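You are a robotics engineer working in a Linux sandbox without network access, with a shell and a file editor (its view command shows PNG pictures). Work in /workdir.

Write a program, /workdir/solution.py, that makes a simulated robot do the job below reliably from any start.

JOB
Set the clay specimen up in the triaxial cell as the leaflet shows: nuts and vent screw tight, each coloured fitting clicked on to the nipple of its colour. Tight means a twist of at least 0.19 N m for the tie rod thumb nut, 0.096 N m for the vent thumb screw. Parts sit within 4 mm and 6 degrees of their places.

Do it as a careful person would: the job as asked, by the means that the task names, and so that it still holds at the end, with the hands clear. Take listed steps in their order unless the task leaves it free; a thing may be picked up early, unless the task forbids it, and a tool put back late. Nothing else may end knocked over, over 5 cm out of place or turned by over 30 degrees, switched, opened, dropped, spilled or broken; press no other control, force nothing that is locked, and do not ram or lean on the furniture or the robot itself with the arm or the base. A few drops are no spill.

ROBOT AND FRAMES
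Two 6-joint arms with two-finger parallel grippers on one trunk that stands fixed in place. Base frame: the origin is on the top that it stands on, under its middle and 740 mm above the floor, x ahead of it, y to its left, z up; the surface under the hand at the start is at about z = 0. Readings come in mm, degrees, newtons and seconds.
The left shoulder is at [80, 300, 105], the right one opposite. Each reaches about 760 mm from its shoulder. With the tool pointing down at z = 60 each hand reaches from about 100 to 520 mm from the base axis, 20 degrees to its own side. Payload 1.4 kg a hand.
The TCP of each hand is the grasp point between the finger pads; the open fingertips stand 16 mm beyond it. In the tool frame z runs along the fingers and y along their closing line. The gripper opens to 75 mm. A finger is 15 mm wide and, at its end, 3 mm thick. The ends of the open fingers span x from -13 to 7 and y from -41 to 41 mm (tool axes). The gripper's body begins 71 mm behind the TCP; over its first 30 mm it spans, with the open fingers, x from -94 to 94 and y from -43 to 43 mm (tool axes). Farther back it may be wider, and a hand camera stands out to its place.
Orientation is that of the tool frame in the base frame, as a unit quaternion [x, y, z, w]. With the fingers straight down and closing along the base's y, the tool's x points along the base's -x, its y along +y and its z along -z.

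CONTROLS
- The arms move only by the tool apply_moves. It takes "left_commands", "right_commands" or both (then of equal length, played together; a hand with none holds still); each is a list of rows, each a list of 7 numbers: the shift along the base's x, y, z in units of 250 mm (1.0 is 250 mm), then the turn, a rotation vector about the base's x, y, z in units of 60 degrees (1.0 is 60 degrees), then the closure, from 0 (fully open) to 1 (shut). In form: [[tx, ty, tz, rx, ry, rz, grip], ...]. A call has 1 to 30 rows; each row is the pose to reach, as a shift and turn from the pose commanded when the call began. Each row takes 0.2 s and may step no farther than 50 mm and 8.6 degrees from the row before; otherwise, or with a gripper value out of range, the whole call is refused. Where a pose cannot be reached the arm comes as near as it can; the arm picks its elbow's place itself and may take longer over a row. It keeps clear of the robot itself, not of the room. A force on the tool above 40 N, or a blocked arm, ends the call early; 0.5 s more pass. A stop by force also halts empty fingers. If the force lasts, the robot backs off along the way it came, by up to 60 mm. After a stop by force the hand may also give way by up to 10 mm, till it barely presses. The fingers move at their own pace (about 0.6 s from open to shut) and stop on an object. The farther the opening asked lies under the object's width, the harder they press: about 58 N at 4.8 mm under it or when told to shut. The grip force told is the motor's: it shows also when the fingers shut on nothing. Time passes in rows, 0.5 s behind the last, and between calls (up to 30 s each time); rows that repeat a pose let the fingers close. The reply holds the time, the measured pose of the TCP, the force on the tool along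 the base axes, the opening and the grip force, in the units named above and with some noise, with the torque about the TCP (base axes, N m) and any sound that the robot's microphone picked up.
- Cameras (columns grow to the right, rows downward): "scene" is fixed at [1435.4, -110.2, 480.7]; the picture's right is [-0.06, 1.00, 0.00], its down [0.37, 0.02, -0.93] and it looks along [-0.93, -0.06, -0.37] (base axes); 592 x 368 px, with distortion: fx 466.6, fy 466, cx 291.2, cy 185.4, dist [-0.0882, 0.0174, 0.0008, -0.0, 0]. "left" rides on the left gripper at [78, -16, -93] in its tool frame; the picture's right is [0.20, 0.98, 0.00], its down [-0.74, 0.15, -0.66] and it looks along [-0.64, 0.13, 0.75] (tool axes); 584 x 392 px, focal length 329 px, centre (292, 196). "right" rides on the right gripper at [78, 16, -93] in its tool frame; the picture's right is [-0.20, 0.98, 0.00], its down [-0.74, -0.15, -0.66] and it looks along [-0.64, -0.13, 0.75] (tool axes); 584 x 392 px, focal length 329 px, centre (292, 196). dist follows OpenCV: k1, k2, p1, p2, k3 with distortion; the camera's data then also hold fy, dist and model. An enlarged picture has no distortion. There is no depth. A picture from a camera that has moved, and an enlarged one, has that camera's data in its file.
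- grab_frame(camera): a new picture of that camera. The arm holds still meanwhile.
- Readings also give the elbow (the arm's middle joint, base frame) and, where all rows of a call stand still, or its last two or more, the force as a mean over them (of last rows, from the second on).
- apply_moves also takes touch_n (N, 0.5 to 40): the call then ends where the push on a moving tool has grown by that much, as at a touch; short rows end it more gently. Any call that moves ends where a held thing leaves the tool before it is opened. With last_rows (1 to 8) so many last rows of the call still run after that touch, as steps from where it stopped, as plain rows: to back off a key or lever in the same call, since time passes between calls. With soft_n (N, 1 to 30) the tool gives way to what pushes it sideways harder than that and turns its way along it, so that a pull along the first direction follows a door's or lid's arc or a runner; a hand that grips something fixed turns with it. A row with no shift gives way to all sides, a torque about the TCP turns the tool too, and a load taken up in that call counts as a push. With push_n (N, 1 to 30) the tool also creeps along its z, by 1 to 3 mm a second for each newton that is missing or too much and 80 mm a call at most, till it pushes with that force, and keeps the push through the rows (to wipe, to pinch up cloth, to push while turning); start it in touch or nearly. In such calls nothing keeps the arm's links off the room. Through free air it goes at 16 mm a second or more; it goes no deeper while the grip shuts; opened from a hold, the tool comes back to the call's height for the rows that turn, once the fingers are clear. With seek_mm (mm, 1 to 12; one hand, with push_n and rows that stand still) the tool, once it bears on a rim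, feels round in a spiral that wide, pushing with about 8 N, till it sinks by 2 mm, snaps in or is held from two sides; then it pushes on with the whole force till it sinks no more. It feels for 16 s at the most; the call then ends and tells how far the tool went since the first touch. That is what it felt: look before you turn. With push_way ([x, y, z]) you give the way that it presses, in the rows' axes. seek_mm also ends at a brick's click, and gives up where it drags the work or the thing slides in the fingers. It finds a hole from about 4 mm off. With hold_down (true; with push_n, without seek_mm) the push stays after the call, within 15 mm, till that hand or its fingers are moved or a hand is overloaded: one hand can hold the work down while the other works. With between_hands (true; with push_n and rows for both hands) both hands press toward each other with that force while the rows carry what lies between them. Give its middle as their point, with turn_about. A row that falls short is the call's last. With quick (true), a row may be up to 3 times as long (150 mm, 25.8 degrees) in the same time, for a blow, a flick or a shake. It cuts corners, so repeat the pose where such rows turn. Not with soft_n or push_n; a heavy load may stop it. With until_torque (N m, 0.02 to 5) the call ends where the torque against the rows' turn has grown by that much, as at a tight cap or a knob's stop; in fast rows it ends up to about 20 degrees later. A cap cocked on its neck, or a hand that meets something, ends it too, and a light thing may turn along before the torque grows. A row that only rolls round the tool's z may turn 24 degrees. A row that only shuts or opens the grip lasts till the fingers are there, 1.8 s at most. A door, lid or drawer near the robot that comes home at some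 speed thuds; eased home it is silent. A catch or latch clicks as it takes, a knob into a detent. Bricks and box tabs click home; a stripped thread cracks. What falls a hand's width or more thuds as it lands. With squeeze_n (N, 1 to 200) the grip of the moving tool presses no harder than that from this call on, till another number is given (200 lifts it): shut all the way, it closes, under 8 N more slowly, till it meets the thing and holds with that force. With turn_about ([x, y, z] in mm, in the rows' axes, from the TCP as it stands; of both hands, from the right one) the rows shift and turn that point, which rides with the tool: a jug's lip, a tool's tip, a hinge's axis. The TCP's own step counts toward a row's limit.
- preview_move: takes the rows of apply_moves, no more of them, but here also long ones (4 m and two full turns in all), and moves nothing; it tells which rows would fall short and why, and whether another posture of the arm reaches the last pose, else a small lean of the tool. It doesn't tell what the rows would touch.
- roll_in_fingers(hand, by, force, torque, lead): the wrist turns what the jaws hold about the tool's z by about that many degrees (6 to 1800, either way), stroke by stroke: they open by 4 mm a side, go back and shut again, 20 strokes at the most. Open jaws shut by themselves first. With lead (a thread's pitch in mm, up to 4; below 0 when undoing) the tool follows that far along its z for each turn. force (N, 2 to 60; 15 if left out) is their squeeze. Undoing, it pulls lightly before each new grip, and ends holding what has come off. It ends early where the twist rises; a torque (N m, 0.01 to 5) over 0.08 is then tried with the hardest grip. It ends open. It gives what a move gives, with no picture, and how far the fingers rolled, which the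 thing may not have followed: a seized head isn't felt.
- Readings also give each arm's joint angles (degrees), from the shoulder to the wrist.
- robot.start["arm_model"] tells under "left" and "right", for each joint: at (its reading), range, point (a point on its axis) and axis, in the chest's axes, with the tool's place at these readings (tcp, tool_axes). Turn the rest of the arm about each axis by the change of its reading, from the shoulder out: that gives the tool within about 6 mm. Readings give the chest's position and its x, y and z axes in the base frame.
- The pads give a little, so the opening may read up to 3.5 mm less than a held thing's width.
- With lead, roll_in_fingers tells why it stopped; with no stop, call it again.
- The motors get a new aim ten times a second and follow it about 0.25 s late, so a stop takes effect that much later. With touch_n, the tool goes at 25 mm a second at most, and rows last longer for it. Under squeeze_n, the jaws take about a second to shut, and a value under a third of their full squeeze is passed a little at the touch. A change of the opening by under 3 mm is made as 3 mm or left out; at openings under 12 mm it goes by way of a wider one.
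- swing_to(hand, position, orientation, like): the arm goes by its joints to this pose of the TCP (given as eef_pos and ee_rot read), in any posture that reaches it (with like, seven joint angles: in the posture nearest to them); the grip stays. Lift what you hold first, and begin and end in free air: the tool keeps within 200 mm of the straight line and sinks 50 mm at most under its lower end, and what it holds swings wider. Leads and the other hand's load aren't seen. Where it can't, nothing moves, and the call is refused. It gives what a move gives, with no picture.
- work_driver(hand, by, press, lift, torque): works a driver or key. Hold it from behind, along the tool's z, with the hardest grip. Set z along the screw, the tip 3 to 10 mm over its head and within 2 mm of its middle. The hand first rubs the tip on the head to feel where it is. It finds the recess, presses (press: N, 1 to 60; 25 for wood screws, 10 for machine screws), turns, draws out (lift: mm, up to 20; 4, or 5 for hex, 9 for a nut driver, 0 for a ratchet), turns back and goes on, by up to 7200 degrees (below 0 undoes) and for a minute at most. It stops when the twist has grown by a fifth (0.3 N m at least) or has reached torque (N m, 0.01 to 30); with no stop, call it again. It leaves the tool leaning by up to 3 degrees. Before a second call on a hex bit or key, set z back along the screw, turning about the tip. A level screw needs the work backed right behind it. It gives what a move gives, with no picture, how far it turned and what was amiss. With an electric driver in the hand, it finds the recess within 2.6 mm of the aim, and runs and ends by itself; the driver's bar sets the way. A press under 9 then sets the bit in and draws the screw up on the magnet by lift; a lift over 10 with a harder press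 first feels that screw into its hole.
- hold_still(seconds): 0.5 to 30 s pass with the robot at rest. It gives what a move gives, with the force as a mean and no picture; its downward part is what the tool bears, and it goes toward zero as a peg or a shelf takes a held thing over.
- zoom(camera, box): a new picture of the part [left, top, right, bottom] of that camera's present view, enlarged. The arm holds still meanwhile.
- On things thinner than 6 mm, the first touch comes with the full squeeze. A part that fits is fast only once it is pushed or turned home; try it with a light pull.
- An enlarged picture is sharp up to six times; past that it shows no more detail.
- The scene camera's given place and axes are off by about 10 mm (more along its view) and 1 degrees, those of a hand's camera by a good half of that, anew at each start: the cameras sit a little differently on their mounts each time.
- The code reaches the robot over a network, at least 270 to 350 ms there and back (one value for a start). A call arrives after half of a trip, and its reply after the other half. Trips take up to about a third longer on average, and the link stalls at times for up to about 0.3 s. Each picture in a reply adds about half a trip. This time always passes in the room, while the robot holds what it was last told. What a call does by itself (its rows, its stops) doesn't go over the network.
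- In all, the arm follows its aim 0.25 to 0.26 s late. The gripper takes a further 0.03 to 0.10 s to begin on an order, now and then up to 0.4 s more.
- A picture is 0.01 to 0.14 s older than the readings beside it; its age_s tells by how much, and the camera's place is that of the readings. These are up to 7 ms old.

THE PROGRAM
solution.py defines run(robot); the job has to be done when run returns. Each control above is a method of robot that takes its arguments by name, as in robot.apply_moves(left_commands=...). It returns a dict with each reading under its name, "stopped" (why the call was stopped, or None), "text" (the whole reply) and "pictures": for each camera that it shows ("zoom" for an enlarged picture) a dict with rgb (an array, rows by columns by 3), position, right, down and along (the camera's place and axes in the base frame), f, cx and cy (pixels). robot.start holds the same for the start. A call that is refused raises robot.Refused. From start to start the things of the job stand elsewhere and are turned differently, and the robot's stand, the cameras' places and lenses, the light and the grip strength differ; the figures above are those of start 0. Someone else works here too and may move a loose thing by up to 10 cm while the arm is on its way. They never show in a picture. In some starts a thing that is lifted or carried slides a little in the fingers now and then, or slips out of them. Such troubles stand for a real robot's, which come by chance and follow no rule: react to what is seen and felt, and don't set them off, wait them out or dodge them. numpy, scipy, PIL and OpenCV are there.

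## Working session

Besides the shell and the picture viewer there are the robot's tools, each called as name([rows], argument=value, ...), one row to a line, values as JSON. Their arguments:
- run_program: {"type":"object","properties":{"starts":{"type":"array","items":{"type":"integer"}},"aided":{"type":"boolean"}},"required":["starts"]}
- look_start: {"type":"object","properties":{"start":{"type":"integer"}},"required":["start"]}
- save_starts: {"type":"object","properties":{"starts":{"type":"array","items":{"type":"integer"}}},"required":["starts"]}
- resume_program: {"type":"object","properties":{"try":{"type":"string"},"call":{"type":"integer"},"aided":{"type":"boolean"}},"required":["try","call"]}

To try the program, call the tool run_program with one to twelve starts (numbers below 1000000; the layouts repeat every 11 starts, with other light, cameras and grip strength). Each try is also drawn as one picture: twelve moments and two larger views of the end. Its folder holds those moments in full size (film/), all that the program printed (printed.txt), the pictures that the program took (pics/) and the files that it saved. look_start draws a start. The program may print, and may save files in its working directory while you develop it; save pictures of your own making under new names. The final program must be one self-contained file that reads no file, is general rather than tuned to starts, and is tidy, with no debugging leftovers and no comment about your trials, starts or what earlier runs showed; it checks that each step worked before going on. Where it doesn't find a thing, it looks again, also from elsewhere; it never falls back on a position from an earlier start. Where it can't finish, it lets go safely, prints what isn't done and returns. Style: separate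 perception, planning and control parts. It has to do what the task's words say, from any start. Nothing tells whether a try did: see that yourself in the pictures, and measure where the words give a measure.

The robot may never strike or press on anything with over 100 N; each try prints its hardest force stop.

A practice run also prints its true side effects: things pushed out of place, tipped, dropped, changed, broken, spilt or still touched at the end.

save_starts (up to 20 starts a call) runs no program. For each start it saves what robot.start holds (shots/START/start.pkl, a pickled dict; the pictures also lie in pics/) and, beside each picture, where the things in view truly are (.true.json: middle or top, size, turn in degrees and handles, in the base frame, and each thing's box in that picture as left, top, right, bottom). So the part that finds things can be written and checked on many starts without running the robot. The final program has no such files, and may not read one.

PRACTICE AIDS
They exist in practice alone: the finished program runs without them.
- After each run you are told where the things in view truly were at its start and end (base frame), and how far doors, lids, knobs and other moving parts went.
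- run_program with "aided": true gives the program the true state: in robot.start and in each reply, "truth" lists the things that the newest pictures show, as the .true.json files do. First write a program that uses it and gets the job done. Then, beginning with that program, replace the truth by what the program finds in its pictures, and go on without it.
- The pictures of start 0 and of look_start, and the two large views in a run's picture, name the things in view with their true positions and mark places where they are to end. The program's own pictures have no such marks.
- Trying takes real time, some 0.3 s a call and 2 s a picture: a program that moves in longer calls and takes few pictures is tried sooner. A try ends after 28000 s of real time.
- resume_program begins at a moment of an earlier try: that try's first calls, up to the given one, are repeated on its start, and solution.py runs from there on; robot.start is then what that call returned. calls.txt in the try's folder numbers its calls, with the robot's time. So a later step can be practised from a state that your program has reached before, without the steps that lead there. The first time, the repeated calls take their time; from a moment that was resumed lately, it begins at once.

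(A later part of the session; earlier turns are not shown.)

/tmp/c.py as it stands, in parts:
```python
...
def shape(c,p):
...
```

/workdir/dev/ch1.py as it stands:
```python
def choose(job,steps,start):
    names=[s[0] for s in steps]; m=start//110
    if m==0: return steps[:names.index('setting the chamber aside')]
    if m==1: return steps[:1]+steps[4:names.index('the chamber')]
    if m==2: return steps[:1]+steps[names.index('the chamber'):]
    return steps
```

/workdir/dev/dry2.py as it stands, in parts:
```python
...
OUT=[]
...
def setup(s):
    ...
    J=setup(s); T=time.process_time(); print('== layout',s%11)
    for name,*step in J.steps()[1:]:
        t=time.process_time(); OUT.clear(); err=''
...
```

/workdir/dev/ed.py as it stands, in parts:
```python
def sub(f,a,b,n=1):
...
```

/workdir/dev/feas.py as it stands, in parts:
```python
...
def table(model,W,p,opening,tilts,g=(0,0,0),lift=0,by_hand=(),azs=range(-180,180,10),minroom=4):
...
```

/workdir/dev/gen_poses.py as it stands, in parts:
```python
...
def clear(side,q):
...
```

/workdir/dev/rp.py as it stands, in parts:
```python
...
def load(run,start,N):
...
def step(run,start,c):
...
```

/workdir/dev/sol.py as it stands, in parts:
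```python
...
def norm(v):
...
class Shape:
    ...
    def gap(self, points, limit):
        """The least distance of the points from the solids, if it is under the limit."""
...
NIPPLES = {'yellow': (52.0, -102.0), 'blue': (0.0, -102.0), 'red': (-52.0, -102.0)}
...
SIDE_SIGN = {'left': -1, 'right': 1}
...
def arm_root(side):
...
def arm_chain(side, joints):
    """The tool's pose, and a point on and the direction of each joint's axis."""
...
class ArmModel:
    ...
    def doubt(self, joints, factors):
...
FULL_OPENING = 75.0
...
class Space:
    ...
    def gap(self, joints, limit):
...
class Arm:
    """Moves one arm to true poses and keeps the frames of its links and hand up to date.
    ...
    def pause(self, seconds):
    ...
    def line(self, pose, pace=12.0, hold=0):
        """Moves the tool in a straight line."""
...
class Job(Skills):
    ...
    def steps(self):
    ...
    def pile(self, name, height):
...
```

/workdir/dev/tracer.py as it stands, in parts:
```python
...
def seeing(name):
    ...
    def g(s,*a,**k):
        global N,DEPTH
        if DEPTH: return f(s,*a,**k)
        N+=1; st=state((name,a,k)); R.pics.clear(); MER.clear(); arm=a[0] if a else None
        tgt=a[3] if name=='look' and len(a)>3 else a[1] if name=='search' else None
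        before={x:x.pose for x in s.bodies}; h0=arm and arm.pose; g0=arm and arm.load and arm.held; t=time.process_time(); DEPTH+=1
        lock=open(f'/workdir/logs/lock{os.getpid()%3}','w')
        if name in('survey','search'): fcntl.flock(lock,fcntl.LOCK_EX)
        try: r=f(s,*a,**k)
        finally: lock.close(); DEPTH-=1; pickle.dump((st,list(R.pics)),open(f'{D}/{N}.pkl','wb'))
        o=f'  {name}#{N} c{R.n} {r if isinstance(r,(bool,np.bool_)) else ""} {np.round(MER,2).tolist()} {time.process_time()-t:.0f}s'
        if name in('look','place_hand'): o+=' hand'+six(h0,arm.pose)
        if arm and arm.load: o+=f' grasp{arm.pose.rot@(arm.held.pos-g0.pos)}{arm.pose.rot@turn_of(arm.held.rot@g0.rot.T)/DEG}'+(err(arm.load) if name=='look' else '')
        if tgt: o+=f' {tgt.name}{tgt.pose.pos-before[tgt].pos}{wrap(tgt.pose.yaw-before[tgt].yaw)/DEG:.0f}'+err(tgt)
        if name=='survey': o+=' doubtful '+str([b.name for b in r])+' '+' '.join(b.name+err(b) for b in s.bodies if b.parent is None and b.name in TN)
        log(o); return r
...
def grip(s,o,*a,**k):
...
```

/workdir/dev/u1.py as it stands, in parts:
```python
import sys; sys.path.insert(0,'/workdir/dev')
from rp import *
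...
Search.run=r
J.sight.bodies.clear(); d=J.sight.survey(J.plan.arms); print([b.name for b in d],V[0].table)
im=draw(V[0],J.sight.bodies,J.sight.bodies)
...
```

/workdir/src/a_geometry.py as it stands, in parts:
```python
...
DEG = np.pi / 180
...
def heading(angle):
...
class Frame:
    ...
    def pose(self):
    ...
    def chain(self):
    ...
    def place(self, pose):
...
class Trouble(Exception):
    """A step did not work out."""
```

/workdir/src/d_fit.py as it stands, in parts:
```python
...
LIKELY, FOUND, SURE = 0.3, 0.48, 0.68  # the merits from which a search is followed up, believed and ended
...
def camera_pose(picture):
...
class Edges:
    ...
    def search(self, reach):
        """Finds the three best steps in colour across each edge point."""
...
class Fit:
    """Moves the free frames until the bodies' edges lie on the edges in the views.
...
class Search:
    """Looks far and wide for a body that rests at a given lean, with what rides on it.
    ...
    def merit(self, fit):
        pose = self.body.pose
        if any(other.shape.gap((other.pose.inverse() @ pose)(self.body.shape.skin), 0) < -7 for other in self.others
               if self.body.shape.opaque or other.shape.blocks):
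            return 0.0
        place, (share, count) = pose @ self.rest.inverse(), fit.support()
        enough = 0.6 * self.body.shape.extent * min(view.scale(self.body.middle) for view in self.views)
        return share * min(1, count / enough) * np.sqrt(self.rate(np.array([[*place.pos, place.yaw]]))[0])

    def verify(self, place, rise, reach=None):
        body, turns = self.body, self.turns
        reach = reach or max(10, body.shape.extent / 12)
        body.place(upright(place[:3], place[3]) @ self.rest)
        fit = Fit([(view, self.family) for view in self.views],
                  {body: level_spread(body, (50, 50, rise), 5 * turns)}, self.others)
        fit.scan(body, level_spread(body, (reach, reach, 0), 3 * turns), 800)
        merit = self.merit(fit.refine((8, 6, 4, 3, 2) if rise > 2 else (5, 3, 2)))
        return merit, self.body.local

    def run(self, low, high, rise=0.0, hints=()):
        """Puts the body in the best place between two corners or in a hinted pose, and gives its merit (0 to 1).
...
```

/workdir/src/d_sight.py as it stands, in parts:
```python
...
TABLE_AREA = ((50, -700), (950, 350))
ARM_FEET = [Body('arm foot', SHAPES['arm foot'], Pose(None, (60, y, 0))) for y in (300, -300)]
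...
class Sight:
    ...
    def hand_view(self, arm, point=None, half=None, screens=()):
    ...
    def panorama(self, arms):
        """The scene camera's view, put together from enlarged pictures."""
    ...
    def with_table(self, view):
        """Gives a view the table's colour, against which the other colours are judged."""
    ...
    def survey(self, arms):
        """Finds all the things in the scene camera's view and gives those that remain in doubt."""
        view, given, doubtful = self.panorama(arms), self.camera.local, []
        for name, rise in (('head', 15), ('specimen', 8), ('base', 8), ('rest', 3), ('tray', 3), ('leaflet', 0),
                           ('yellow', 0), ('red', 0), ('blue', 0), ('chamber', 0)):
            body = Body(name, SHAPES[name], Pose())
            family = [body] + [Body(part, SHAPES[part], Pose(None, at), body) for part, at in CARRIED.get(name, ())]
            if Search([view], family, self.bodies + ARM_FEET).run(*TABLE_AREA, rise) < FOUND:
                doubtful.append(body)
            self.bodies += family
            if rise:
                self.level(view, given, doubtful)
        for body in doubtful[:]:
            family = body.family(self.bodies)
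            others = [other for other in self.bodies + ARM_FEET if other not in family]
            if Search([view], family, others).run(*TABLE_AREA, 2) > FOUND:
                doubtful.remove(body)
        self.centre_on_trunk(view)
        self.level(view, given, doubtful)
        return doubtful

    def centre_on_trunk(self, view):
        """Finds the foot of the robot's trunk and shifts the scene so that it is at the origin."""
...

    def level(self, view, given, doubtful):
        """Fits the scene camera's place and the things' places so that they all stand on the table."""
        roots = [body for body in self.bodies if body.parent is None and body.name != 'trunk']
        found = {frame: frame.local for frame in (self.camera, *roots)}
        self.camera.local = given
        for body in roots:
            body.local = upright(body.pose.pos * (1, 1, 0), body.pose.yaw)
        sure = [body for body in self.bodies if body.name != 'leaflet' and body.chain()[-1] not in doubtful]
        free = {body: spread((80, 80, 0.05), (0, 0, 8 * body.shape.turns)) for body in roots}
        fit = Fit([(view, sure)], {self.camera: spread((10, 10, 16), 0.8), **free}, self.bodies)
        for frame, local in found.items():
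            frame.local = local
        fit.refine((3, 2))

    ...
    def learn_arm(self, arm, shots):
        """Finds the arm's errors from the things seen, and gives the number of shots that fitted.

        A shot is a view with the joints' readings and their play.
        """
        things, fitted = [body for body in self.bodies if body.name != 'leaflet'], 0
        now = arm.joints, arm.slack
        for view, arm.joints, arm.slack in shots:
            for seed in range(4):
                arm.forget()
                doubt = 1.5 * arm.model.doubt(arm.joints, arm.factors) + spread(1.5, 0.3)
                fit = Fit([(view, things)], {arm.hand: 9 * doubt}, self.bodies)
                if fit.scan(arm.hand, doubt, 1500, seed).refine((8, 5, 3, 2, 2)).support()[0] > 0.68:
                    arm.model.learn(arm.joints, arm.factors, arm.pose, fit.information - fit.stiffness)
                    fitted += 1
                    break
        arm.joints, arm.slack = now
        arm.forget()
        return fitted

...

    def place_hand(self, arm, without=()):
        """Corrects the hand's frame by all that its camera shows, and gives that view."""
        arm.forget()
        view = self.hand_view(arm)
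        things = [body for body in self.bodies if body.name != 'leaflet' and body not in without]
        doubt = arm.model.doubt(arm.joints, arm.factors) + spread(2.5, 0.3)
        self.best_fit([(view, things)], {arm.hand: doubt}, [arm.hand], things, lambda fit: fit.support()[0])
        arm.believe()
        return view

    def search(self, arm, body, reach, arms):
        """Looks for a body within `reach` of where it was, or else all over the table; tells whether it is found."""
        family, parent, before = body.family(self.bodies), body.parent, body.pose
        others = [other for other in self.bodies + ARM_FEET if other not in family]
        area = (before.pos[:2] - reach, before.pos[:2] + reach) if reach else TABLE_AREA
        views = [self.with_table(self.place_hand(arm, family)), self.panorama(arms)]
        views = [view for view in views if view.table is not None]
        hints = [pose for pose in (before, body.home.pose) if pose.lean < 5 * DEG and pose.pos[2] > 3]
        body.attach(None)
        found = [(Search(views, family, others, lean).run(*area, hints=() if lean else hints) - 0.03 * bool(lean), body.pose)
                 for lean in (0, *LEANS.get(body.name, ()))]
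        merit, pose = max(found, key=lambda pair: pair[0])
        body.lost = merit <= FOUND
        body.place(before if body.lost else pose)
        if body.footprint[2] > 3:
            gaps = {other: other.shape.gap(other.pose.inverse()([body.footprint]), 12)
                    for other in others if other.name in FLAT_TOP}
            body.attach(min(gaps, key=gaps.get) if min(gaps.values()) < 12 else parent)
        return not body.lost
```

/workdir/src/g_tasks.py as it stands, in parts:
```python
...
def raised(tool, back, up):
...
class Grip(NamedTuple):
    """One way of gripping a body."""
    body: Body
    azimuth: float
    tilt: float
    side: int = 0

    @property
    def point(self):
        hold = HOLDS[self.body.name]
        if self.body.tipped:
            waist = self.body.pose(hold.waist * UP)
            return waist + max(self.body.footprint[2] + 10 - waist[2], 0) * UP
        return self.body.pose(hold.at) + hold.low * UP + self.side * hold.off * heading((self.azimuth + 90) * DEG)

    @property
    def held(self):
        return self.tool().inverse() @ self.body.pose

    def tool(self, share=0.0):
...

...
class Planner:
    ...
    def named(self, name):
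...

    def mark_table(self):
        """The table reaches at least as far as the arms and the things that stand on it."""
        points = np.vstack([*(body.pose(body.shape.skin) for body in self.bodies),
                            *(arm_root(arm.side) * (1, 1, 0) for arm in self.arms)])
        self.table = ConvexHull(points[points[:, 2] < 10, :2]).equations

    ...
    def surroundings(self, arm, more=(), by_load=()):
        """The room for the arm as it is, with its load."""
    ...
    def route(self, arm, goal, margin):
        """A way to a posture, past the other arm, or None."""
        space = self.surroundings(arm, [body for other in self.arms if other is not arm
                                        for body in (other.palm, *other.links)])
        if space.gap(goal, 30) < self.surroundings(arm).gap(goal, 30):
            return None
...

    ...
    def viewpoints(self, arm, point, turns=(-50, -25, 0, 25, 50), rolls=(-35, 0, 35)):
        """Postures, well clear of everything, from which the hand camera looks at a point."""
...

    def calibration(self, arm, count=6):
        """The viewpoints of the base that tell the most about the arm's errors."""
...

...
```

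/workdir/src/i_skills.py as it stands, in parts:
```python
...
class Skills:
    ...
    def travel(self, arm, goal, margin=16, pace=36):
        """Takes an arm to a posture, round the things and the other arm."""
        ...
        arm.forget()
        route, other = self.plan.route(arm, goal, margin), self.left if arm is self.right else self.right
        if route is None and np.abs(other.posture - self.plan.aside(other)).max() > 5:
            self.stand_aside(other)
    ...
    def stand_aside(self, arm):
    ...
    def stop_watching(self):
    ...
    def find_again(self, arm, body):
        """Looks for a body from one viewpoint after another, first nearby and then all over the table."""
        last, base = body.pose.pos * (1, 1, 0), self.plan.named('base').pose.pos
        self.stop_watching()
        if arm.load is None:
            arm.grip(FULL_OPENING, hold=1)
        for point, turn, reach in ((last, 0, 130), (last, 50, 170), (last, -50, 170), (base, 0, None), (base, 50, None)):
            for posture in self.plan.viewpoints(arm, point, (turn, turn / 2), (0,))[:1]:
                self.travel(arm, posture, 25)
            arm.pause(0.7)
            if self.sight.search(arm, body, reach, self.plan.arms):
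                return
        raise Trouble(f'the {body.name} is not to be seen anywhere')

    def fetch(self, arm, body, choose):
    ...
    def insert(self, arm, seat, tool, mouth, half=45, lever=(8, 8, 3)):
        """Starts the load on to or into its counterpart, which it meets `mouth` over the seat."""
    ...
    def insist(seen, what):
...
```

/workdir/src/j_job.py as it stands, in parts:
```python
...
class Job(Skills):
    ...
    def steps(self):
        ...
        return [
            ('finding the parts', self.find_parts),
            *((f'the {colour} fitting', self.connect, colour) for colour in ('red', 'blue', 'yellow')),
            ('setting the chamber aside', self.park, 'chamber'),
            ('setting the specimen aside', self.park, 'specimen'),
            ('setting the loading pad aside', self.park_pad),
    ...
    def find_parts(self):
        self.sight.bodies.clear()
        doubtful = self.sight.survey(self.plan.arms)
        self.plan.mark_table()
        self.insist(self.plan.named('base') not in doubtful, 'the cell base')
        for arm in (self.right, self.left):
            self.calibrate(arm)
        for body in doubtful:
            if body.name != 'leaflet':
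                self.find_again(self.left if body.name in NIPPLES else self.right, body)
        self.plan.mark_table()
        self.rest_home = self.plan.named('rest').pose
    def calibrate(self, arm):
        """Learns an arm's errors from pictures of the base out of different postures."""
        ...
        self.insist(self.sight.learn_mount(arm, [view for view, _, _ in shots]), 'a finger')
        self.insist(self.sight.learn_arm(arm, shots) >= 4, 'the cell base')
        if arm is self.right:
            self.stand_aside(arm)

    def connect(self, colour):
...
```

```bash
cd /workdir; export OMP_NUM_THREADS=1; cat > /tmp/e5.py <<'E'
import sys; sys.path.insert(0,'/workdir/dev')
from ed import sub
sub('d_fit.py',"enough = 0.6 *","enough = 0.35 *")
sub('j_job.py',"""            ('finding the parts', self.find_parts),
""","""            ('finding the parts', self.find_parts),
            *((f'calibrating the {arm.side} arm', self.calibrate, arm) for arm in (self.right, self.left)),
            ('finding the hidden parts', self.find_hidden),
""")
sub('j_job.py',"""        self.sight.bodies.clear()
        doubtful = self.sight.survey(self.plan.arms)
        self.plan.mark_table()
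        self.insist(self.plan.named('base') not in doubtful, 'the cell base')
        for arm in (self.right, self.left):
            self.calibrate(arm)
        for body in doubtful:
            if body.name != 'leaflet':
                self.find_again(self.left if body.name in NIPPLES else self.right, body)
""","""        \"\"\"Surveys the table. The hands may hide the base, so they are lifted for another try.\"\"\"
        if self.failures:
            for arm in self.plan.arms:
                arm.line(raised(arm.pose, 10, 30))
        self.sight.survey(self.plan.arms)
        self.plan.mark_table()
        self.insist(not self.plan.named('base').lost, 'the cell base')

    def find_hidden(self):
        for body in self.sight.bodies:
            if body.lost and body.name != 'leaflet':
                self.find_again(self.left if body.name in NIPPLES else self.right, body)
""")
sub('j_job.py',"""        self.insist(self.sight.learn_arm(arm, shots) >= 4, 'the cell base')
        if arm is self.right:
            self.stand_aside(arm)
""","""        self.insist(self.sight.learn_arm(arm, shots) >= 4, 'the cell base')
        self.stand_aside(arm)
""")
sub('d_sight.py',"""        \"\"\"Finds all the things in the scene camera's view and gives those that remain in doubt.\"\"\"
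        view, given, doubtful = self.panorama(arms), self.camera.local, []
""","""        \"\"\"Finds all the things in the scene camera's view. Those that remain in doubt count as lost.\"\"\"
        self.bodies.clear()
        self.camera.local = given = camera_pose(self.lens['scene'])
        view = self.panorama(arms)
""")
sub('d_sight.py',"""            if Search([view], family, self.bodies + ARM_FEET).run(*TABLE_AREA, rise) < FOUND:
                doubtful.append(body)
            self.bodies += family
            if rise:
                self.level(view, given, doubtful)
        for body in doubtful[:]:
            family = body.family(self.bodies)
            others = [other for other in self.bodies + ARM_FEET if other not in family]
            if Search([view], family, others).run(*TABLE_AREA, 2) > FOUND:
                doubtful.remove(body)
        self.centre_on_trunk(view)
        self.level(view, given, doubtful)
        return doubtful
""","""            body.lost = Search([view], family, self.known()).run(*TABLE_AREA, rise) <= FOUND
            self.bodies += family
            if rise:
                self.level(view, given)
        for body in self.bodies:
            if body.lost:
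                body.lost = Search([view], body.family(self.bodies), self.known()).run(*TABLE_AREA, 2) <= FOUND
        self.centre_on_trunk(view)
        self.level(view, given)

    def known(self):
        \"\"\"The bodies whose places are known.\"\"\"
        return [body for body in self.bodies + ARM_FEET if not body.strayed]

    def landmarks(self):
        \"\"\"The bodies whose places and edges are known well enough to place a camera by.\"\"\"
        return [body for body in self.bodies if body.name != 'leaflet' and not body.strayed]
""")
sub('d_sight.py',"def level(self, view, given, doubtful):","def level(self, view, given):")
sub('d_sight.py',"""        sure = [body for body in self.bodies if body.name != 'leaflet' and body.chain()[-1] not in doubtful]
""","")
sub('d_sight.py',"fit = Fit([(view, sure)],","fit = Fit([(view, self.landmarks())],")
sub('d_sight.py',"""        things, fitted = [body for body in self.bodies if body.name != 'leaflet'], 0
        now = arm.joints, arm.slack
""","""        now, fitted = (arm.joints, arm.slack), 0
""")
sub('d_sight.py',"fit = Fit([(view, things)], {arm.hand: 9 * doubt}, self.bodies)","fit = Fit([(view, self.landmarks())], {arm.hand: 9 * doubt}, self.bodies)")
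sub('d_sight.py',"""    def place_hand(self, arm, without=()):""","""    def place_hand(self, arm):""")
sub('d_sight.py',"""        view = self.hand_view(arm)
        things = [body for body in self.bodies if body.name != 'leaflet' and body not in without]
""","""        view, things = self.hand_view(arm), self.landmarks()
""")
sub('d_sight.py',"""    def search(self, arm, body, reach, arms):
        \"\"\"Looks for a body within `reach` of where it was, or else all over the table; tells whether it is found.\"\"\"
        family, parent, before = body.family(self.bodies), body.parent, body.pose
        others = [other for other in self.bodies + ARM_FEET if other not in family]
        area = (before.pos[:2] - reach, before.pos[:2] + reach) if reach else TABLE_AREA
        views = [self.with_table(self.place_hand(arm, family)), self.panorama(arms)]
""","""    def search(self, arm, body, area, arms):
        \"\"\"Looks for a lost body between two corners. Puts it where it is likely to be and gives that place's merit.\"\"\"
        family, others, parent, before = body.family(self.bodies), self.known(), body.parent, body.pose
        views = [self.with_table(self.place_hand(arm)), self.panorama(arms)]
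""")
sub('d_sight.py',"""        body.place(before if body.lost else pose)
""","""        body.place(pose if merit > LIKELY else before)
""")
sub('d_sight.py',"""        return not body.lost
""","""        return merit
""")
sub('a_geometry.py',"""    @property
    def at_home(self):""","""    @property
    def strayed(self):
        \"\"\"Whether it is lost, or what it rides on is.\"\"\"
        return any(frame.lost for frame in self.chain() if isinstance(frame, Body))

    @property
    def at_home(self):""")
sub('g_tasks.py',"""body.pose(body.shape.skin) for body in self.bodies),""","""body.pose(body.shape.skin) for body in self.bodies if not body.strayed),""")
sub('i_skills.py',"""        last, base = body.pose.pos * (1, 1, 0), self.plan.named('base').pose.pos
        self.stop_watching()
        if arm.load is None:
            arm.grip(FULL_OPENING, hold=1)
        for point, turn, reach in ((last, 0, 130), (last, 50, 170), (last, -50, 170), (base, 0, None), (base, 50, None)):
            for posture in self.plan.viewpoints(arm, point, (turn, turn / 2), (0,))[:1]:
                self.travel(arm, posture, 25)
            arm.pause(0.7)
            if self.sight.search(arm, body, reach, self.plan.arms):
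                return
        raise Trouble(f'the {body.name} is not to be seen anywhere')
""","""        body.lost, last = True, body.pose.pos
        self.stop_watching()
        for looker, point, turn, reach in self.plan.tour(arm, last):
            with suppress(Trouble):
                if LIKELY < self.search_from(looker, body, point, turn, reach) <= FOUND:
                    self.search_from(looker, body, body.pose.pos, 25, 50)
            if not body.lost:
                return None if looker is arm else self.stand_aside(looker)
        raise Trouble(f'the {body.name} is not to be seen anywhere')

    def search_from(self, arm, body, point, turn, reach):
        \"\"\"Looks towards a point, turned by an angle, for a body within reach of it; gives the merit of the find.\"\"\"
        if arm.load is None:
            arm.grip(FULL_OPENING, hold=1)
        for posture in self.plan.viewpoints(arm, point * (1, 1, 0), (turn, turn / 2), (0,))[:1]:
            self.travel(arm, posture, 25)
        arm.pause(0.7)
        area = np.clip((point[:2] - reach, point[:2] + reach), *TABLE_AREA)
        return self.sight.search(arm, body, area, self.plan.arms)
""")
sub('i_skills.py',"self.left if arm is self.right else self.right\n","self.plan.other(arm)\n")
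sub('g_tasks.py',"""    def mark_table(self):""","""    def other(self, arm):
        return next(other for other in self.arms if other is not arm)

    def mark_table(self):""")
sub('g_tasks.py',"""        space = self.surroundings(arm, [body for other in self.arms if other is not arm
                                        for body in (other.palm, *other.links)])
""","""        space = self.surroundings(arm, [self.other(arm).palm, *self.other(arm).links])
""")
sub('g_tasks.py',"""    def calibration(self, arm, count=6):""","""    def tour(self, arm, last):
        \"\"\"The arms, points, turns and reaches for a search that begins where a thing was last.\"\"\"
        yield from ((arm, last, turn, reach) for turn, reach in ((0, 130), (50, 170), (-50, 170)))
        for looker in (arm, self.other(arm)):
            for far, way in ((380, 25), (380, 60), (380, -10), (560, 15)):
                yield looker, arm_root(looker.side) + far * heading(SIDE_SIGN[looker.side] * way * DEG), 0, 400

    def calibration(self, arm, count=6):""")
E
python3 /tmp/e5.py; python3 dev/build.py
sed -i 's/J.steps()\[1:\]/J.steps()[4:]/' dev/dry2.py
sed -i 's/steps\[:1\]/steps[:4]/g; s/steps\[4:names/steps[7:names/' dev/ch1.py
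sed -i "s/for b in r\])+' '/for b in s.bodies if b.lost])+' '/; s/{r if isinstance(r,(bool,np.bool_)) else \"\"}/{r if isinstance(r,(bool,np.bool_)) else np.round(r,2) if isinstance(r,float) else \"\"}/" dev/tracer.py
sed -i 's/d=J.sight.survey(\*.*argcount-1\]);/J.sight.survey(J.plan.arms); d=[b for b in J.sight.bodies if b.lost];/' dev/sv2.py
sed -i 's/d=J.sight.survey(J.plan.arms);/J.sight.survey(J.plan.arms); d=[b for b in J.sight.bodies if b.lost];/' dev/u1.py
(timeout 570 python3 dev/dry2.py -p 11 12 13 14 15 16 > /tmp/o0 2>&1 & timeout 570 python3 dev/dry2.py -p 17 18 19 20 21 > /tmp/o1 2>&1; wait); cat /tmp/o0 /tmp/o1 | grep -E '==|!!!|specimen|pad aside|disc' | cut -c1-190
```

```text
== layout 0
  setting the specimen aside: 2s 0.99 az12 t55 @[255. 160.] ->az66 
  setting the loading pad aside: 2s 0.80 az12 t46 ->az0 
  the lower disc: 3s 0.81 az30 t47 [ 729. -208.],145->[ 631. -215.],157 0.72 az6 t49 0.74 az6 t43 0.74 az6 t43 ->az347 
  the specimen: 2s 0.72 az60 t47 ->az347 
  the upper disc: 2s 0.72 az6 t49 ->az347 
  putting the disc rest back: 1s 0.81 az42 t47 [ 631. -215.],157->[ 729. -208.],145 
== layout 1
  setting the specimen aside: 4s 0.92 az30 t55 @[450. 100.] ->az42 
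  setting the loading pad aside: 1s 0.79 az18 t48 ->az12 
  the lower disc: 5s 0.59 az36 t49 [ 730. -160.],144->[ 640. -200.],144 0.73 az6 t49 0.76 az12 t43 0.76 az12 t43 ->az355 
  the specimen: 5s 0.72 az48 t51 ->az355 
  the upper disc: 2s 0.73 az6 t49 ->az355 
  putting the disc rest back: 1s 0.71 az36 t49 [ 640. -200.],144->[ 725. -161.],144 
== layout 2
  setting the specimen aside: 2s 0.83 az42 t55 @[585. -20.] ->az24 
  setting the loading pad aside: 2s 0.73 az12 t50 ->az-6 
  the lower disc: 3s 0.69 az12 t49 [ 743. -219.],121->[ 664. -210.],133 0.63 az-6 t49 0.68 az6 t41 0.68 az6 t41 ->az334 
  the specimen: 2s 0.67 az30 t43 ->az334 
  the upper disc: 2s 0.44 az6 t49 ->az334 
  putting the disc rest back: 1s 0.73 az30 t49 [ 664. -210.],133->[ 738. -219.],121 
== layout 3
  setting the specimen aside: 1s 0.84 az54 t55 @[405. 115.] ->az48 
  setting the loading pad aside: 1s 0.93 az12 t50 ->az18 
  the lower disc: 2s 0.74 az12 t49 [ 739. -249.],117->[ 696. -235.],105 0.76 az0 t49 0.77 az6 t45 0.77 az6 t45 ->az357 
  the specimen: 1s 0.73 az48 t55 ->az357 
  the upper disc: 2s 0.76 az0 t49 ->az357 
  putting the disc rest back: 1s 0.77 az6 t49 [ 696. -235.],105->[ 739. -249.],117 
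== layout 4
  setting the specimen aside: 8s 0.78 az66 t55 @[435. 100.] ->az48 
  setting the loading pad aside: 2s 0.84 az12 t43 ->az0 
  the lower disc: 3s 0.83 az36 t40 [ 689. -203.],139->[ 664. -213.],127 0.78 az-6 t49 0.81 az6 t43 0.81 az6 t43 ->az361 
  the specimen: 7s 0.77 az48 t55 ->az361 
  the upper disc: 2s 0.79 az0 t49 ->az361 
  putting the disc rest back: 1s 0.90 az24 t40 [ 664. -213.],127->[ 689. -203.],139 
== layout 5
  setting the specimen aside: 4s 0.83 az0 t55 @[300. 160.] ->az60 
  setting the loading pad aside: 2s 0.78 az18 t46 ->az-6 
  the lower disc: 5s 0.76 az24 t47 [ 713. -209.],133->[ 624. -225.],157 0.68 az6 t47 0.73 az6 t38 0.73 az6 t38 ->az341 
  the specimen: 1s 0.70 az60 t43 ->az341 
  the upper disc: 2s 0.68 az6 t47 ->az341 
  putting the disc rest back: 1s 0.81 az48 t47 [ 624. -225.],157->[ 713. -209.],133 
== layout 6
  setting the specimen aside: 1s 0.76 az-6 t55 @[270. 145.] ->az66 
  setting the loading pad aside: 2s 0.74 az30 t46 ->az-12 
  the lower disc: 4s 0.79 az36 t47 [ 711. -172.],134->[ 646. -200.],146 0.66 az6 t47 0.72 az12 t38 0.72 az12 t38 ->az338 
  the specimen: 1s 0.69 az66 t43 ->az338 
  the upper disc: 2s 0.66 az6 t47 ->az338 
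  putting the disc rest back: 1s 0.82 az48 t47 [ 646. -200.],146->[ 711. -172.],134 
== layout 7
  setting the specimen aside: 0s 0.57 az6 t55 @[525.  25.] ->az0 
  setting the loading pad aside: 1s 0.77 az6 t52 ->az6 
  the lower disc: 4s 0.47 az6 t49 [ 739. -249.],144->[ 611. -236.],156 0.63 az6 t49 0.70 az6 t38 0.70 az6 t38 ->az339 
  the specimen: 1s 0.64 az48 t43 ->az339 
  the upper disc: 1s 0.37 az6 t49 ->az339 
  putting the disc rest back: 1s 0.76 az18 t49 [ 611. -236.],156->[ 729. -250.],144 
== layout 8
  setting the specimen aside: 1s 0.79 az36 t55 @[645. -65.] ->az42 
  setting the loading pad aside: 1s 0.63 az12 t52 ->az24 
  the lower disc: 2s 0.33 az18 t51 [ 731. -214.],108->[ 702. -217.],96 0.76 az0 t49 0.77 az6 t49 0.77 az6 t49 ->az357 
  the specimen: 3s 0.74 az42 t55 ->az357 
  the upper disc: 1s 0.76 az0 t49 ->az357 
  putting the disc rest back: 1s 0.62 az12 t49 [ 702. -217.],96->[ 716. -216.],108 
== layout 9
  setting the specimen aside: 2s 0.91 az36 t55 @[480.  70.] ->az30 
  setting the loading pad aside: 1s 0.19 az12 t52 ->az18 
  the lower disc: 5s 0.18 az12 t52 [ 753. -227.],128->[ 622. -225.],152 0.72 az6 t49 0.75 az6 t43 0.75 az6 t43 ->az353 
  the specimen: 2s 0.73 az42 t47 ->az353 
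  the upper disc: 2s 0.72 az6 t49 ->az353 
  putting the disc rest back: 2s 0.50 az36 t49 [ 622. -225.],152->[ 728. -230.],128 
== layout 10
  setting the specimen aside: 1s 0.64 az36 t59 @[480.  70.] ->az24 
  setting the loading pad aside: 4s 0.98 az78 t45 @[124. 128.] hook14 tilt72 [ 743. -245.],161 hook14 tilt72 [ 743. -245.],161 ->az78 0.50 az6 t52 ->az18 
  the lower disc: 6s 0.26 az6 t51 [ 743. -245.],161->[ 581. -250.],173 0.70 az18 t49 0.75 az6 t43 0.75 az6 t43 ->az354 
  the specimen: 6s 0.73 az42 t47 ->az354 
  the upper disc: 3s 0.70 az18 t49 ->az354 
  putting the disc rest back: 2s 0.01 az24 t52 [ 581. -250.],173->[ 736. -202.],144 
```

```bash
cd /workdir; export OMP_NUM_THREADS=1; cat > /tmp/d4.py <<'E'
import sys; sys.path.insert(0,'/workdir/dev')
from dry2 import *
for s in map(int,sys.argv[1:]):
    J=setup(s); print('== layout',s%11, J.plan.named('specimen').pose.pos[:2].round())
    for name,*step in J.steps()[7:15]:
        if name=='setting the specimen aside': continue
        OUT.clear(); err=''
        try: step[0](*step[1:])
        except Trouble as e: err='!!! '+str(e)
        if 'chamber' not in name: print(f'  {name[-16:]}:',*OUT,err,flush=True)
        if err: break
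E
(timeout 570 python3 /tmp/d4.py 11 12 13 14 15 16 > /tmp/o0 2>&1 & timeout 570 python3 /tmp/d4.py 17 18 19 20 21 > /tmp/o1 2>&1; wait); cat /tmp/o0 /tmp/o1 | grep -E '==|!!!|specimen|pad aside|lower disc' | cut -c1-120
```

```text
== layout 0 [ 584. -208.]
  oading pad aside: 0.67 az6 t46 ->az0 
  the lower disc: NONE !!! find_again rest
== layout 1 [ 570. -145.]
  oading pad aside: 0.47 az42 t52 ->az24 
  the lower disc: NONE !!! find_again rest
== layout 2 [643. -69.]
  oading pad aside: 0.73 az12 t50 ->az-6 
  the lower disc: 0.69 az12 t49 [ 743. -219.],121->[ 664. -210.],133 0.63 az-6 t49 0.68 az6 t41 0.68 az6 t41 ->az334 
  the specimen: 0.65 az24 t47 ->az334 
== layout 3 [628. -22.]
  oading pad aside: 0.93 az12 t50 ->az18 
  the lower disc: 0.74 az12 t49 [ 739. -249.],117->[ 696. -235.],105 0.76 az0 t49 0.77 az6 t45 0.77 az6 t45 ->az357 
  the specimen: 0.16 az72 t59 ->az357 
== layout 4 [600. -20.]
  oading pad aside: 0.84 az12 t43 ->az0 
  the lower disc: 0.83 az36 t40 [ 689. -203.],139->[ 664. -213.],127 0.78 az-6 t49 0.81 az6 t43 0.81 az6 t43 ->az361 
  the specimen: 0.76 az-6 t55 ->az361 
== layout 5 [586.  10.]
  oading pad aside: 0.78 az18 t46 ->az-6 
  the lower disc: 0.76 az24 t47 [ 713. -209.],133->[ 624. -225.],157 0.68 az6 t47 0.73 az6 t38 0.73 az6 t38 ->az341 
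  the specimen: 0.69 az30 t47 ->az341 
== layout 6 [568. -24.]
  oading pad aside: 0.74 az30 t46 ->az-12 
  the lower disc: 0.79 az36 t47 [ 711. -172.],134->[ 646. -200.],146 0.66 az6 t47 0.72 az12 t38 0.72 az12 t38 ->az338 
  the specimen: 0.69 az30 t43 ->az338 
== layout 7 [613. -11.]
  oading pad aside: 0.77 az6 t52 ->az6 
  the lower disc: 0.47 az6 t49 [ 739. -249.],144->[ 611. -236.],156 0.63 az6 t49 0.70 az6 t38 0.70 az6 t38 ->az339 
  the specimen: 0.13 az60 t59 ->az339 
== layout 8 [ 621. -116.]
  oading pad aside: 0.98 az78 t45 @[127. 158.] hook9 tilt63 [ 710. -224.],126 hook9 tilt63 [ 710. -224.],126 ->az78 0.45
  the lower disc: 0.27 az36 t47 [ 710. -224.],126->[ 665. -244.],126 0.76 az-6 t49 0.79 az6 t43 0.79 az6 t43 ->az357 
  the specimen: 0.74 az36 t55 ->az357 
== layout 9 [638. -72.]
  oading pad aside: 0.19 az12 t52 ->az18 
  the lower disc: 0.18 az12 t52 [ 753. -227.],128->[ 622. -225.],152 0.72 az6 t49 0.75 az6 t43 0.75 az6 t43 ->az353 
  the specimen: 0.71 az24 t51 ->az353 
== layout 10 [644. -74.]
  oading pad aside: 0.98 az78 t45 @[124. 128.] hook14 tilt72 [ 743. -245.],161 hook14 tilt72 [ 743. -245.],161 ->az78 0.
  the lower disc: 0.26 az6 t51 [ 743. -245.],161->[ 581. -250.],173 0.70 az18 t49 0.75 az6 t43 0.75 az6 t43 ->az354 
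  the specimen: 0.63 az36 t59 ->az354 
```

```bash
cd /workdir; grep -h -A1 -B2 -E "out of reach" logs/06[345]*/log.txt | grep -v '^--' | cut -c1-260 | head -50
```

```text
  look#30 c338 True [0.98] 1s hand[-0.4 -0.7 -0.4][-0.1  0.2  0. ] disc[-0.2 -0.1 -0.3]-0E[-5.4  0.9 -0.3]
## pile('specimen', 46.0) try0 t540 c338 real626
  call340 t553 right hand out of reach, approached as far as the arm can: row 19 (row 19: the arm can't take that pose from this posture; short by 32.0 mm and 4.0 degrees)
  !!! a pose was out of reach pile>install>put_on_pile>bring>fetch>close_on>go>travel>follow>play 
## pile('specimen', 46.0) try1 t555 c341 real642
  mount False [0. 0. 0.][ 0.  0. -0.]
  !!! a finger is not seen where it should be find_parts>calibrate>insist 
  call96 t209 right hand out of reach, approached as far as the arm can: row 2 (row 2: joint 4 at its end (1 is at the shoulder); short by 5.0 mm and 0.0 degrees)
  at l[338.6 373.  295.5] miss[-1.6 -2.   0.5] c99 w75.0 
  at r[247.8 -51.4 187. ] miss[-1.1 -0.8 -2.7] c14 w75.0 
  at r[ 303.9 -231.   175.9] miss[ 1.2 -0.4 -1.1] c17 w75.0 
  call20 t34 right hand out of reach, approached as far as the arm can: row 8 (row 8: the arm can't take that pose from this posture; short by 29.0 mm and 5.0 degrees)
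  !!! a pose was out of reach find_parts>calibrate>travel>follow>play 
## find_parts() try1 t36 c21 real44
  at r[ 259.2 -163.1  162.7] miss[1.5 1.5 2.4] c427 w74.5 
  search#37 c441 False [0.84] 10s specimen[0. 0. 0.]0
  call442 t673 right hand out of reach, approached as far as the arm can: row 9 (row 9: the arm can't take that pose from this posture; short by 21.0 mm and 3.0 degrees)
  !!! a pose was out of reach pile>install>put_on_pile>bring>fetch>find_again>travel>follow>play 
## pile('specimen', 46.0) try2 t674 c443 real833
  at r[ 260.  -164.3  159.8] miss[ 2.2  0.2 -0.6] c488 w74.5 
  search#41 c502 False [0.85] 10s specimen[0. 0. 0.]0
  call503 t750 right hand out of reach, approached as far as the arm can: row 9 (row 9: the arm can't take that pose from this posture; short by 29.0 mm and 4.0 degrees)
  !!! a pose was out of reach pile>install>put_on_pile>bring>fetch>find_again>travel>follow>play 
## pile('specimen', 46.0) try3 t752 c504 real937
  TIGHT True
  arc (38, 24, 90)
  call1213 t1923 right hand out of reach, approached as far as the arm can: row 11 (row 11: joint 4 at its end (1 is at the shoulder); short by 4.0 mm and 2.0 degrees)
  !!! a pose was out of reach tighten_nuts>tighten_all>tighten>straddle>go>travel>follow>play 
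  at l[265.5 503.8 297.5] miss[ 1.  -0.6  1.9] c1215 w74.9 
```

```bash
cd /workdir; export OMP_NUM_THREADS=1; grep -l -E "out of reach" logs/06[345]*/log.txt; cat > /tmp/r1.py <<'E'
import sys; sys.path.insert(0,'/workdir/dev')
from rp import *
np.set_printoptions(precision=0,suppress=True,linewidth=170)
J=step(int(sys.argv[1]),int(sys.argv[2]),int(sys.argv[3]))
n=0
def play(a,aims,*x,**k):
    global n; n+=1
    if n==2:
        for i,q in enumerate(aims): 
            p,pts,_=arm_chain(a.side,q); print(i+1,q,p.pos,'wrist r',norm((pts[4]-pts[0])[:2]).__round__())
        sys.exit()
Arm.play=play; Arm.resync=lambda a:None
J.pile('specimen',46.0)
E
f=$(grep -l "call340 t553" logs/06[345]*/log.txt); echo $f; r=${f:5:3}; s=$(echo $f | sed 's/.*start//; s#/.*##'); python3 /tmp/r1.py $r $s 338 | tail -22
```

```text
logs/063_start334/log.txt
logs/065_start353/log.txt
logs/065_start354/log.txt
logs/065_start359/log.txt
logs/063_start334/log.txtTraceback (most recent call last):
  File "/tmp/r1.py", line 13, in <module>
    J.pile('specimen',46.0)
    ~~~~~~^^^^^^^^^^^^^^^^^
  File "/workdir/dev/sol.py", line 2828, in pile
    self.install(name, seat, self.put_on_pile)
    ~~~~~~~~~~~~^^^^^^^^^^^^^^^^^^^^^^^^^^^^^^
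  File "/workdir/dev/sol.py", line 2690, in install
    body = next(filter(on_seat, self.sight.bodies), None) or put(name, seat)
           ~~~~^^^^^^^^^^^^^^^^^^^^^^^^^^^^^^^^^^^^^^^^^^
  File "/workdir/dev/sol.py", line 2686, in on_seat
    stands = part is not arm.load and not part.lost and not part.tipped
                                          ^^^^^^^^^
AttributeError: 'Body' object has no attribute 'lost'
```

```bash
cd /workdir; export OMP_NUM_THREADS=1; sed -i 's/^n=0/for b in J.sight.bodies: b.lost=False; b.home=Frame(b.local,b.parent)\nn=0/' /tmp/r1.py; python3 /tmp/r1.py 63 334 338 2>&1| tail -22
```

```text
1 [ 48. -17. 134.  23. 118.  38.] [ 309. -102.   97.] wrist r 237
2 [ 50. -19. 134.  20. 118.  42.] [308. -86. 113.] wrist r 234
3 [ 51. -20. 134.  18. 117.  45.] [306. -70. 130.] wrist r 232
4 [ 52. -16. 130.  15. 114.  39.] [315. -47. 137.] wrist r 252
5 [ 52. -12. 127.  13. 111.  34.] [323. -24. 143.] wrist r 271
6 [ 52.  -8. 123.  10. 108.  28.] [332.  -0. 148.] wrist r 291
7 [ 53.  -4. 119.   8. 105.  22.] [340.  23. 153.] wrist r 311
8 [ 53.  -0. 116.   5. 102.  17.] [348.  45. 157.] wrist r 330
9 [ 53.   4. 112.   3.  99.  11.] [357.  68. 159.] wrist r 349
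10 [ 54.   8. 109.   0.  96.   6.] [364.  90. 162.] wrist r 367
11 [ 54.  12. 106.  -2.  93.   0.] [372. 112. 163.] wrist r 385
12 [ 55.  15. 104.  -1.  92.  -1.] [364. 127. 145.] wrist r 397
13 [ 57.  18. 103.   2.  91.   0.] [345. 135. 115.] wrist r 404
14 [ 57.  18. 103.   2.  91.   0.] [345. 135. 115.] wrist r 404
```

```bash
cd /workdir; export OMP_NUM_THREADS=1; cat > /tmp/r2.py <<'E'
import sys; sys.path.insert(0,'/workdir/dev')
from rp import *
np.set_printoptions(precision=0,suppress=True,linewidth=170)
J,name,a,k=load(65,354,37); arm,body=a[:2]
def play(a,aims,*x,**k):
    for i,q in enumerate(aims): 
        p,pts,_=arm_chain(a.side,q); print(i+1,q,p.pos,'wrist r',norm((pts[4]-pts[0])[:2]).__round__(), round(J.plan.surroundings(arm).gap(q,100)))
Arm.play=play; Arm.resync=lambda a:None
print(body.pose.pos)
for t in (50,-50):
  for p in J.plan.viewpoints(arm,body.pose.pos*(1,1,0),(t,t/2),(0,))[:1]: J.travel(arm,p,25)
E
python3 /tmp/r2.py 2>&1| tail -32; grep -n -B6 "call442" logs/065_start354/log.txt | cut -c1-150
```

```text
[598.   2.   0.]
160-## pile('specimen', 46.0) try1 t600 c382 real693
161-  search#34 c397 False [0.0] 5s specimen[0. 0. 0.]0
162-  search#35 c411 False [0.0] 6s specimen[0. 0. 0.]0
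163-  search#36 c425 False [0.0] 6s specimen[0. 0. 0.]0
164-  at r[ 259.2 -163.1  162.7] miss[1.5 1.5 2.4] c427 w74.5 
165-  search#37 c441 False [0.84] 10s specimen[0. 0. 0.]0
166:  call442 t673 right hand out of reach, approached as far as the arm can: row 9 (row 9: the arm can't take that pose from this posture; short by 2
```

```bash
cd /workdir; export OMP_NUM_THREADS=1; sed -i "s/body.pose.pos\*(1,1,0)/J.plan.named('base').pose.pos/; s/(50,-50)/(50,)/" /tmp/r2.py; python3 /tmp/r2.py 2>&1| tail -32; grep -n -A22 '^def palm_shape' src/f_hand.py
```

```text
[598.   2.   0.]
1 [ 34. -23. 109.  62.  91.   5.] [ 262. -162.  200.] wrist r 194 66
2 [ 34. -26. 104.  64.  91.   6.] [ 264. -163.  235.] wrist r 178 66
3 [ 33. -28.  99.  66.  91.   6.] [ 261. -166.  269.] wrist r 159 66
4 [ 32. -30.  94.  67.  90.   7.] [ 255. -172.  303.] wrist r 137 66
5 [ 32. -32.  90.  69.  90.   7.] [ 245. -179.  335.] wrist r 112 66
6 [ 31. -35.  85.  70.  90.   8.] [ 232. -188.  366.] wrist r 83 66
7 [ 31. -37.  80.  72.  89.   8.] [ 215. -199.  395.] wrist r 53 66
8 [ 30. -39.  76.  73.  89.   8.] [ 196. -211.  421.] wrist r 21 66
9 [ 29. -41.  71.  75.  89.   9.] [ 174. -224.  444.] wrist r 13 66
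10 [ 29. -43.  66.  76.  89.   9.] [ 150. -238.  465.] wrist r 48 66
11 [ 28. -46.  62.  78.  88.  10.] [ 124. -252.  483.] wrist r 84 66
12 [ 28. -48.  57.  79.  88.  10.] [  95. -266.  497.] wrist r 120 66
13 [ 27. -50.  53.  81.  88.  11.] [  66. -281.  507.] wrist r 156 66
14 [ 26. -49.  54.  80.  87.   9.] [  74. -277.  505.] wrist r 146 66
15 [ 25. -47.  58.  79.  86.   5.] [ 103. -263.  493.] wrist r 110 66
16 [ 24. -44.  62.  78.  85.   2.] [ 132. -250.  478.] wrist r 74 66
17 [ 24. -42.  66.  77.  84.  -2.] [ 160. -240.  461.] wrist r 38 66
18 [ 23. -39.  70.  76.  83.  -5.] [ 187. -231.  440.] wrist r 3 66
19 [ 22. -37.  74.  75.  82.  -9.] [ 211. -224.  416.] wrist r 32 66
20 [ 21. -34.  78.  74.  81. -13.] [ 234. -218.  391.] wrist r 65 66
21 [ 20. -32.  83.  72.  80. -16.] [ 253. -214.  362.] wrist r 96 66
22 [ 19. -29.  87.  71.  79. -20.] [ 270. -212.  332.] wrist r 125 66
23 [ 18. -27.  92.  70.  78. -24.] [ 284. -212.  300.] wrist r 151 66
24 [ 17. -24.  96.  69.  77. -27.] [ 294. -213.  267.] wrist r 175 66
25 [ 16. -21. 101.  68.  76. -31.] [ 300. -215.  233.] wrist r 195 66
26 [ 14. -18. 105.  66.  75. -35.] [ 302. -219.  198.] wrist r 211 66
27 [ 13. -16. 110.  65.  74. -39.] [ 300. -223.  164.] wrist r 223 66
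28 [ 13. -16. 110.  65.  74. -39.] [ 300. -223.  164.] wrist r 223 66
21:def palm_shape(side):
22-    """The gripper's rails and motor and the camera on its stalk, in the tool's axes."""
23-    shape = Shape().box((-88, -44, -86), (0, 44, -58), edges=False)
24-    shape.box((-98, -17, -114), (-70, 17, -86), edges=False).drum(30, -195, -86, (-44, 0))
25-    cube = camera_mount(side)([(x, y, z) for x in (-13, 13) for y in (-11, 11) for z in (-26, -2)])
26-    stalk = [np.add(end, (0, y, z)) for end in (cube.mean(axis=0), (-44, 0, -120)) for y in (-4, 4) for z in (-4, 4)]
27-    return shape.block(cube).block(stalk)
28-
29-
30-class ArmModel:
31-    """Where the tool truly is for given joint readings, learnt from the hand camera's pictures.
32-
33-    The unknowns come in sixes: the tool's seat on the wrist, the arm's seat on the table,
34-    the joints' zeros, their give under load and their play. The last three are a shift of
35-    the tool that the joints make up between them.
36-    """
37-    MEAN = np.r_[np.zeros(18), 0, 0.045, 0.08, 0.33, 0.8, 0.3, 0.13, 0.01, 0.01, 0.02, 0.03, 0.02, 0, 0, 0]
38-    SIGMA = np.r_[0.8, 0.8, 0.8, 0.5, 0.5, 0.5, 4, 4, 2, 0.8, 0.8, 0.5, 1.5, 1.0, 1.5, 4.0, 2.5, 3.0,
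39-                  1e-3, 0.02, 0.05, 0.1, 0.5, 0.3, 0.05, 0.02, 0.02, 0.03, 0.03, 0.03, 16, 12, 6]
40-    UNITS = np.array([1, 1, 1, DEG, DEG, DEG])
41-    SCATTER = spread(0.5, 0.09)
42-    STRAIGHTEST = 40.0
43-
```

```bash
cd /workdir; for s in 352 355 357; do grep -E -A3 "^  settle" logs/065_start$s/log.txt | grep -A2 -E "press 1.5" | sed -n '7,22p' | cut -c1-200; done | grep -v '^--' | head -40
```

```text
  released specimen at [255.  160.4   0. ] off[0.  0.4 0. ] t372
  press 1.5 miss[1.7 0.5 1.6] F[-0.1  0.2  2.7] tilt47/46 -0.3,0.3,0.0 0.3,0.7,0.9 1.2,1.0,1.8 0.8,-0.2,1.2 1.3,0.4,2.6
  press 0 miss[1.7 0.4 0.8] F[-0.8  0.4  0.7] tilt47/46 
  released pad at [ 365.5 -113.6   22. ] off[1.7 0.4 0. ] t424
  press 1.5 miss[1.9 0.7 0.4] F[0.5 0.1 1.5] tilt41/40 -1.0,-0.3,-1.0 -1.0,-0.3,-0.8 0.9,0.1,-0.8 1.5,0.6,0.0 1.5,0.6,1.6
  press 0 miss[1.6 0.6 0.8] F[-0.2  0.2 -0.6] tilt41/40 
  released disc at [ 444.7 -112.5   38. ] off[1.6 0.6 0. ] t525
  press 1.5 miss[ 1.6 -0.1  1.1] F[0.8 0.8 1.9] tilt47/47 1.1,0.1,-0.4 0.7,-0.2,0.1 0.4,-0.3,1.1 -0.1,-0.6,1.0 0.6,0.0,2.5
  press 0 miss[ 1.6 -0.2  0.9] F[ 0.2  0.4 -0.3] tilt47/47 
  released specimen at [ 444.9 -113.2   46. ] off[ 1.6 -0.2  0. ] t607
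  press 1.5 miss[ 2.3 -0.   0.9] F[-0.3 -0.2  2.7] tilt47/46 0.5,-0.8,-0.5 0.8,-0.8,-0.1 0.7,-0.8,-0.3 0.9,-0.4,1.2 1.7,0.1,2.8
  press 0 miss[ 2.4 -0.3  1.2] F[-0.9  0.8  0.6] tilt47/46 
  released specimen at [360.3 146.2   0. ] off[0.3 1.2 0. ] t348
  press 1.5 miss[1.5 1.4 0.9] F[0.8 3.1 2.3] tilt52/51 -0.8,-1.0,-1.0 -0.1,0.0,-0.1 -0.1,0.1,-0.0 0.5,0.6,0.6 1.6,1.4,2.2
  press 0 miss[1.6 1.1 0.9] F[-0.7  0.7 -0.5] tilt51/51 
  released pad at [ 316.4 -158.2   22. ] off[1.6 1.1 0. ] t389
  press 1.5 miss[0.9 0.1 2. ] F[ 0.6 -1.3 -0.5] tilt45/45 -0.4,-0.5,0.2 -0.2,-0.4,0.8 -0.5,-0.6,0.0 0.2,-0.5,1.7 0.3,-0.0,3.0
  press 0 miss[ 0.4 -0.1  0.7] F[0.7 0.4 0.8] tilt45/45 
  released disc at [ 396.  -145.1   38. ] off[ 0.4 -0.1  0. ] t486
  press 1.5 miss[0.1 0.3 1.1] F[-0.8 -0.8  0.4] tilt56/56 0.3,0.3,1.1 0.5,0.4,1.1 0.5,0.4,1.3 0.1,0.8,2.4 -0.2,0.6,2.2
  press 0 miss[0.2 0.3 1. ] F[0.5 2.  0.7] tilt56/56 
  released specimen at [ 396.5 -145.    46. ] off[ 0.2  0.3 -0. ] t560
  press 1.5 miss[ 0.9 -0.3  0.9] F[0.6 1.9 2. ] tilt48/48 1.0,0.4,1.7 -0.2,-0.2,-0.2 0.1,-0.1,0.4 0.3,0.0,0.7 0.7,0.1,2.0
  press 0 miss[ 0.4 -0.3  0.7] F[-0.2 -0.2 -0.6] tilt48/48 
  released specimen at [314.  158.7   0. ] off[-1.  -1.3  0. ] t359
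  press 1.5 miss[2.  1.4 1.9] F[-0.7 -0.5  2.4] tilt47/46 -0.5,-0.5,-0.3 -0.1,-0.2,0.1 0.3,0.5,0.5 1.5,1.5,2.2 1.7,1.4,3.6
  press 0 miss[1.3 1.2 0.5] F[-1.3 -1.1 -1.7] tilt47/46 
  released pad at [ 316.7 -135.6   22. ] off[ 1.3  1.2 -0. ] t406
  press 1.5 miss[1.  0.6 0.6] F[0.6 0.6 1.2] tilt38/38 -1.0,0.8,-0.7 -1.6,-0.0,-2.3 -1.3,0.1,-1.1 -0.0,0.4,0.2 0.5,0.8,1.8
  press 0 miss[0.6 0.  1. ] F[-0.5 -1.1 -0.3] tilt38/38 
  released disc at [ 397.3 -144.3   38. ] off[ 0.6  0.  -0. ] t505
  press 1.5 miss[ 1.  -0.3  1.9] F[ 0.8 -0.3  2.2] tilt44/44 -0.4,-0.4,-0.1 0.0,-0.4,1.0 0.2,-0.5,2.4 0.6,-0.3,3.7
  !!! the specimen does not go down on its seat pile>install>put_on_pile>stack>lower>bear_down 
## pile('specimen', 46.0) try1 t580 c380 real685
  press 1.5 miss[ 1.1 -0.7  0.7] F[-1.5 -1.2 -0.4] tilt45/44 -0.5,-0.1,1.3 0.5,0.5,1.6 0.8,-0.4,1.3 0.5,-0.7,0.6 0.9,-0.6,2.0
  press 0 miss[ 1.1 -0.7  1. ] F[-1.1  0.3  0.3] tilt45/44 
```

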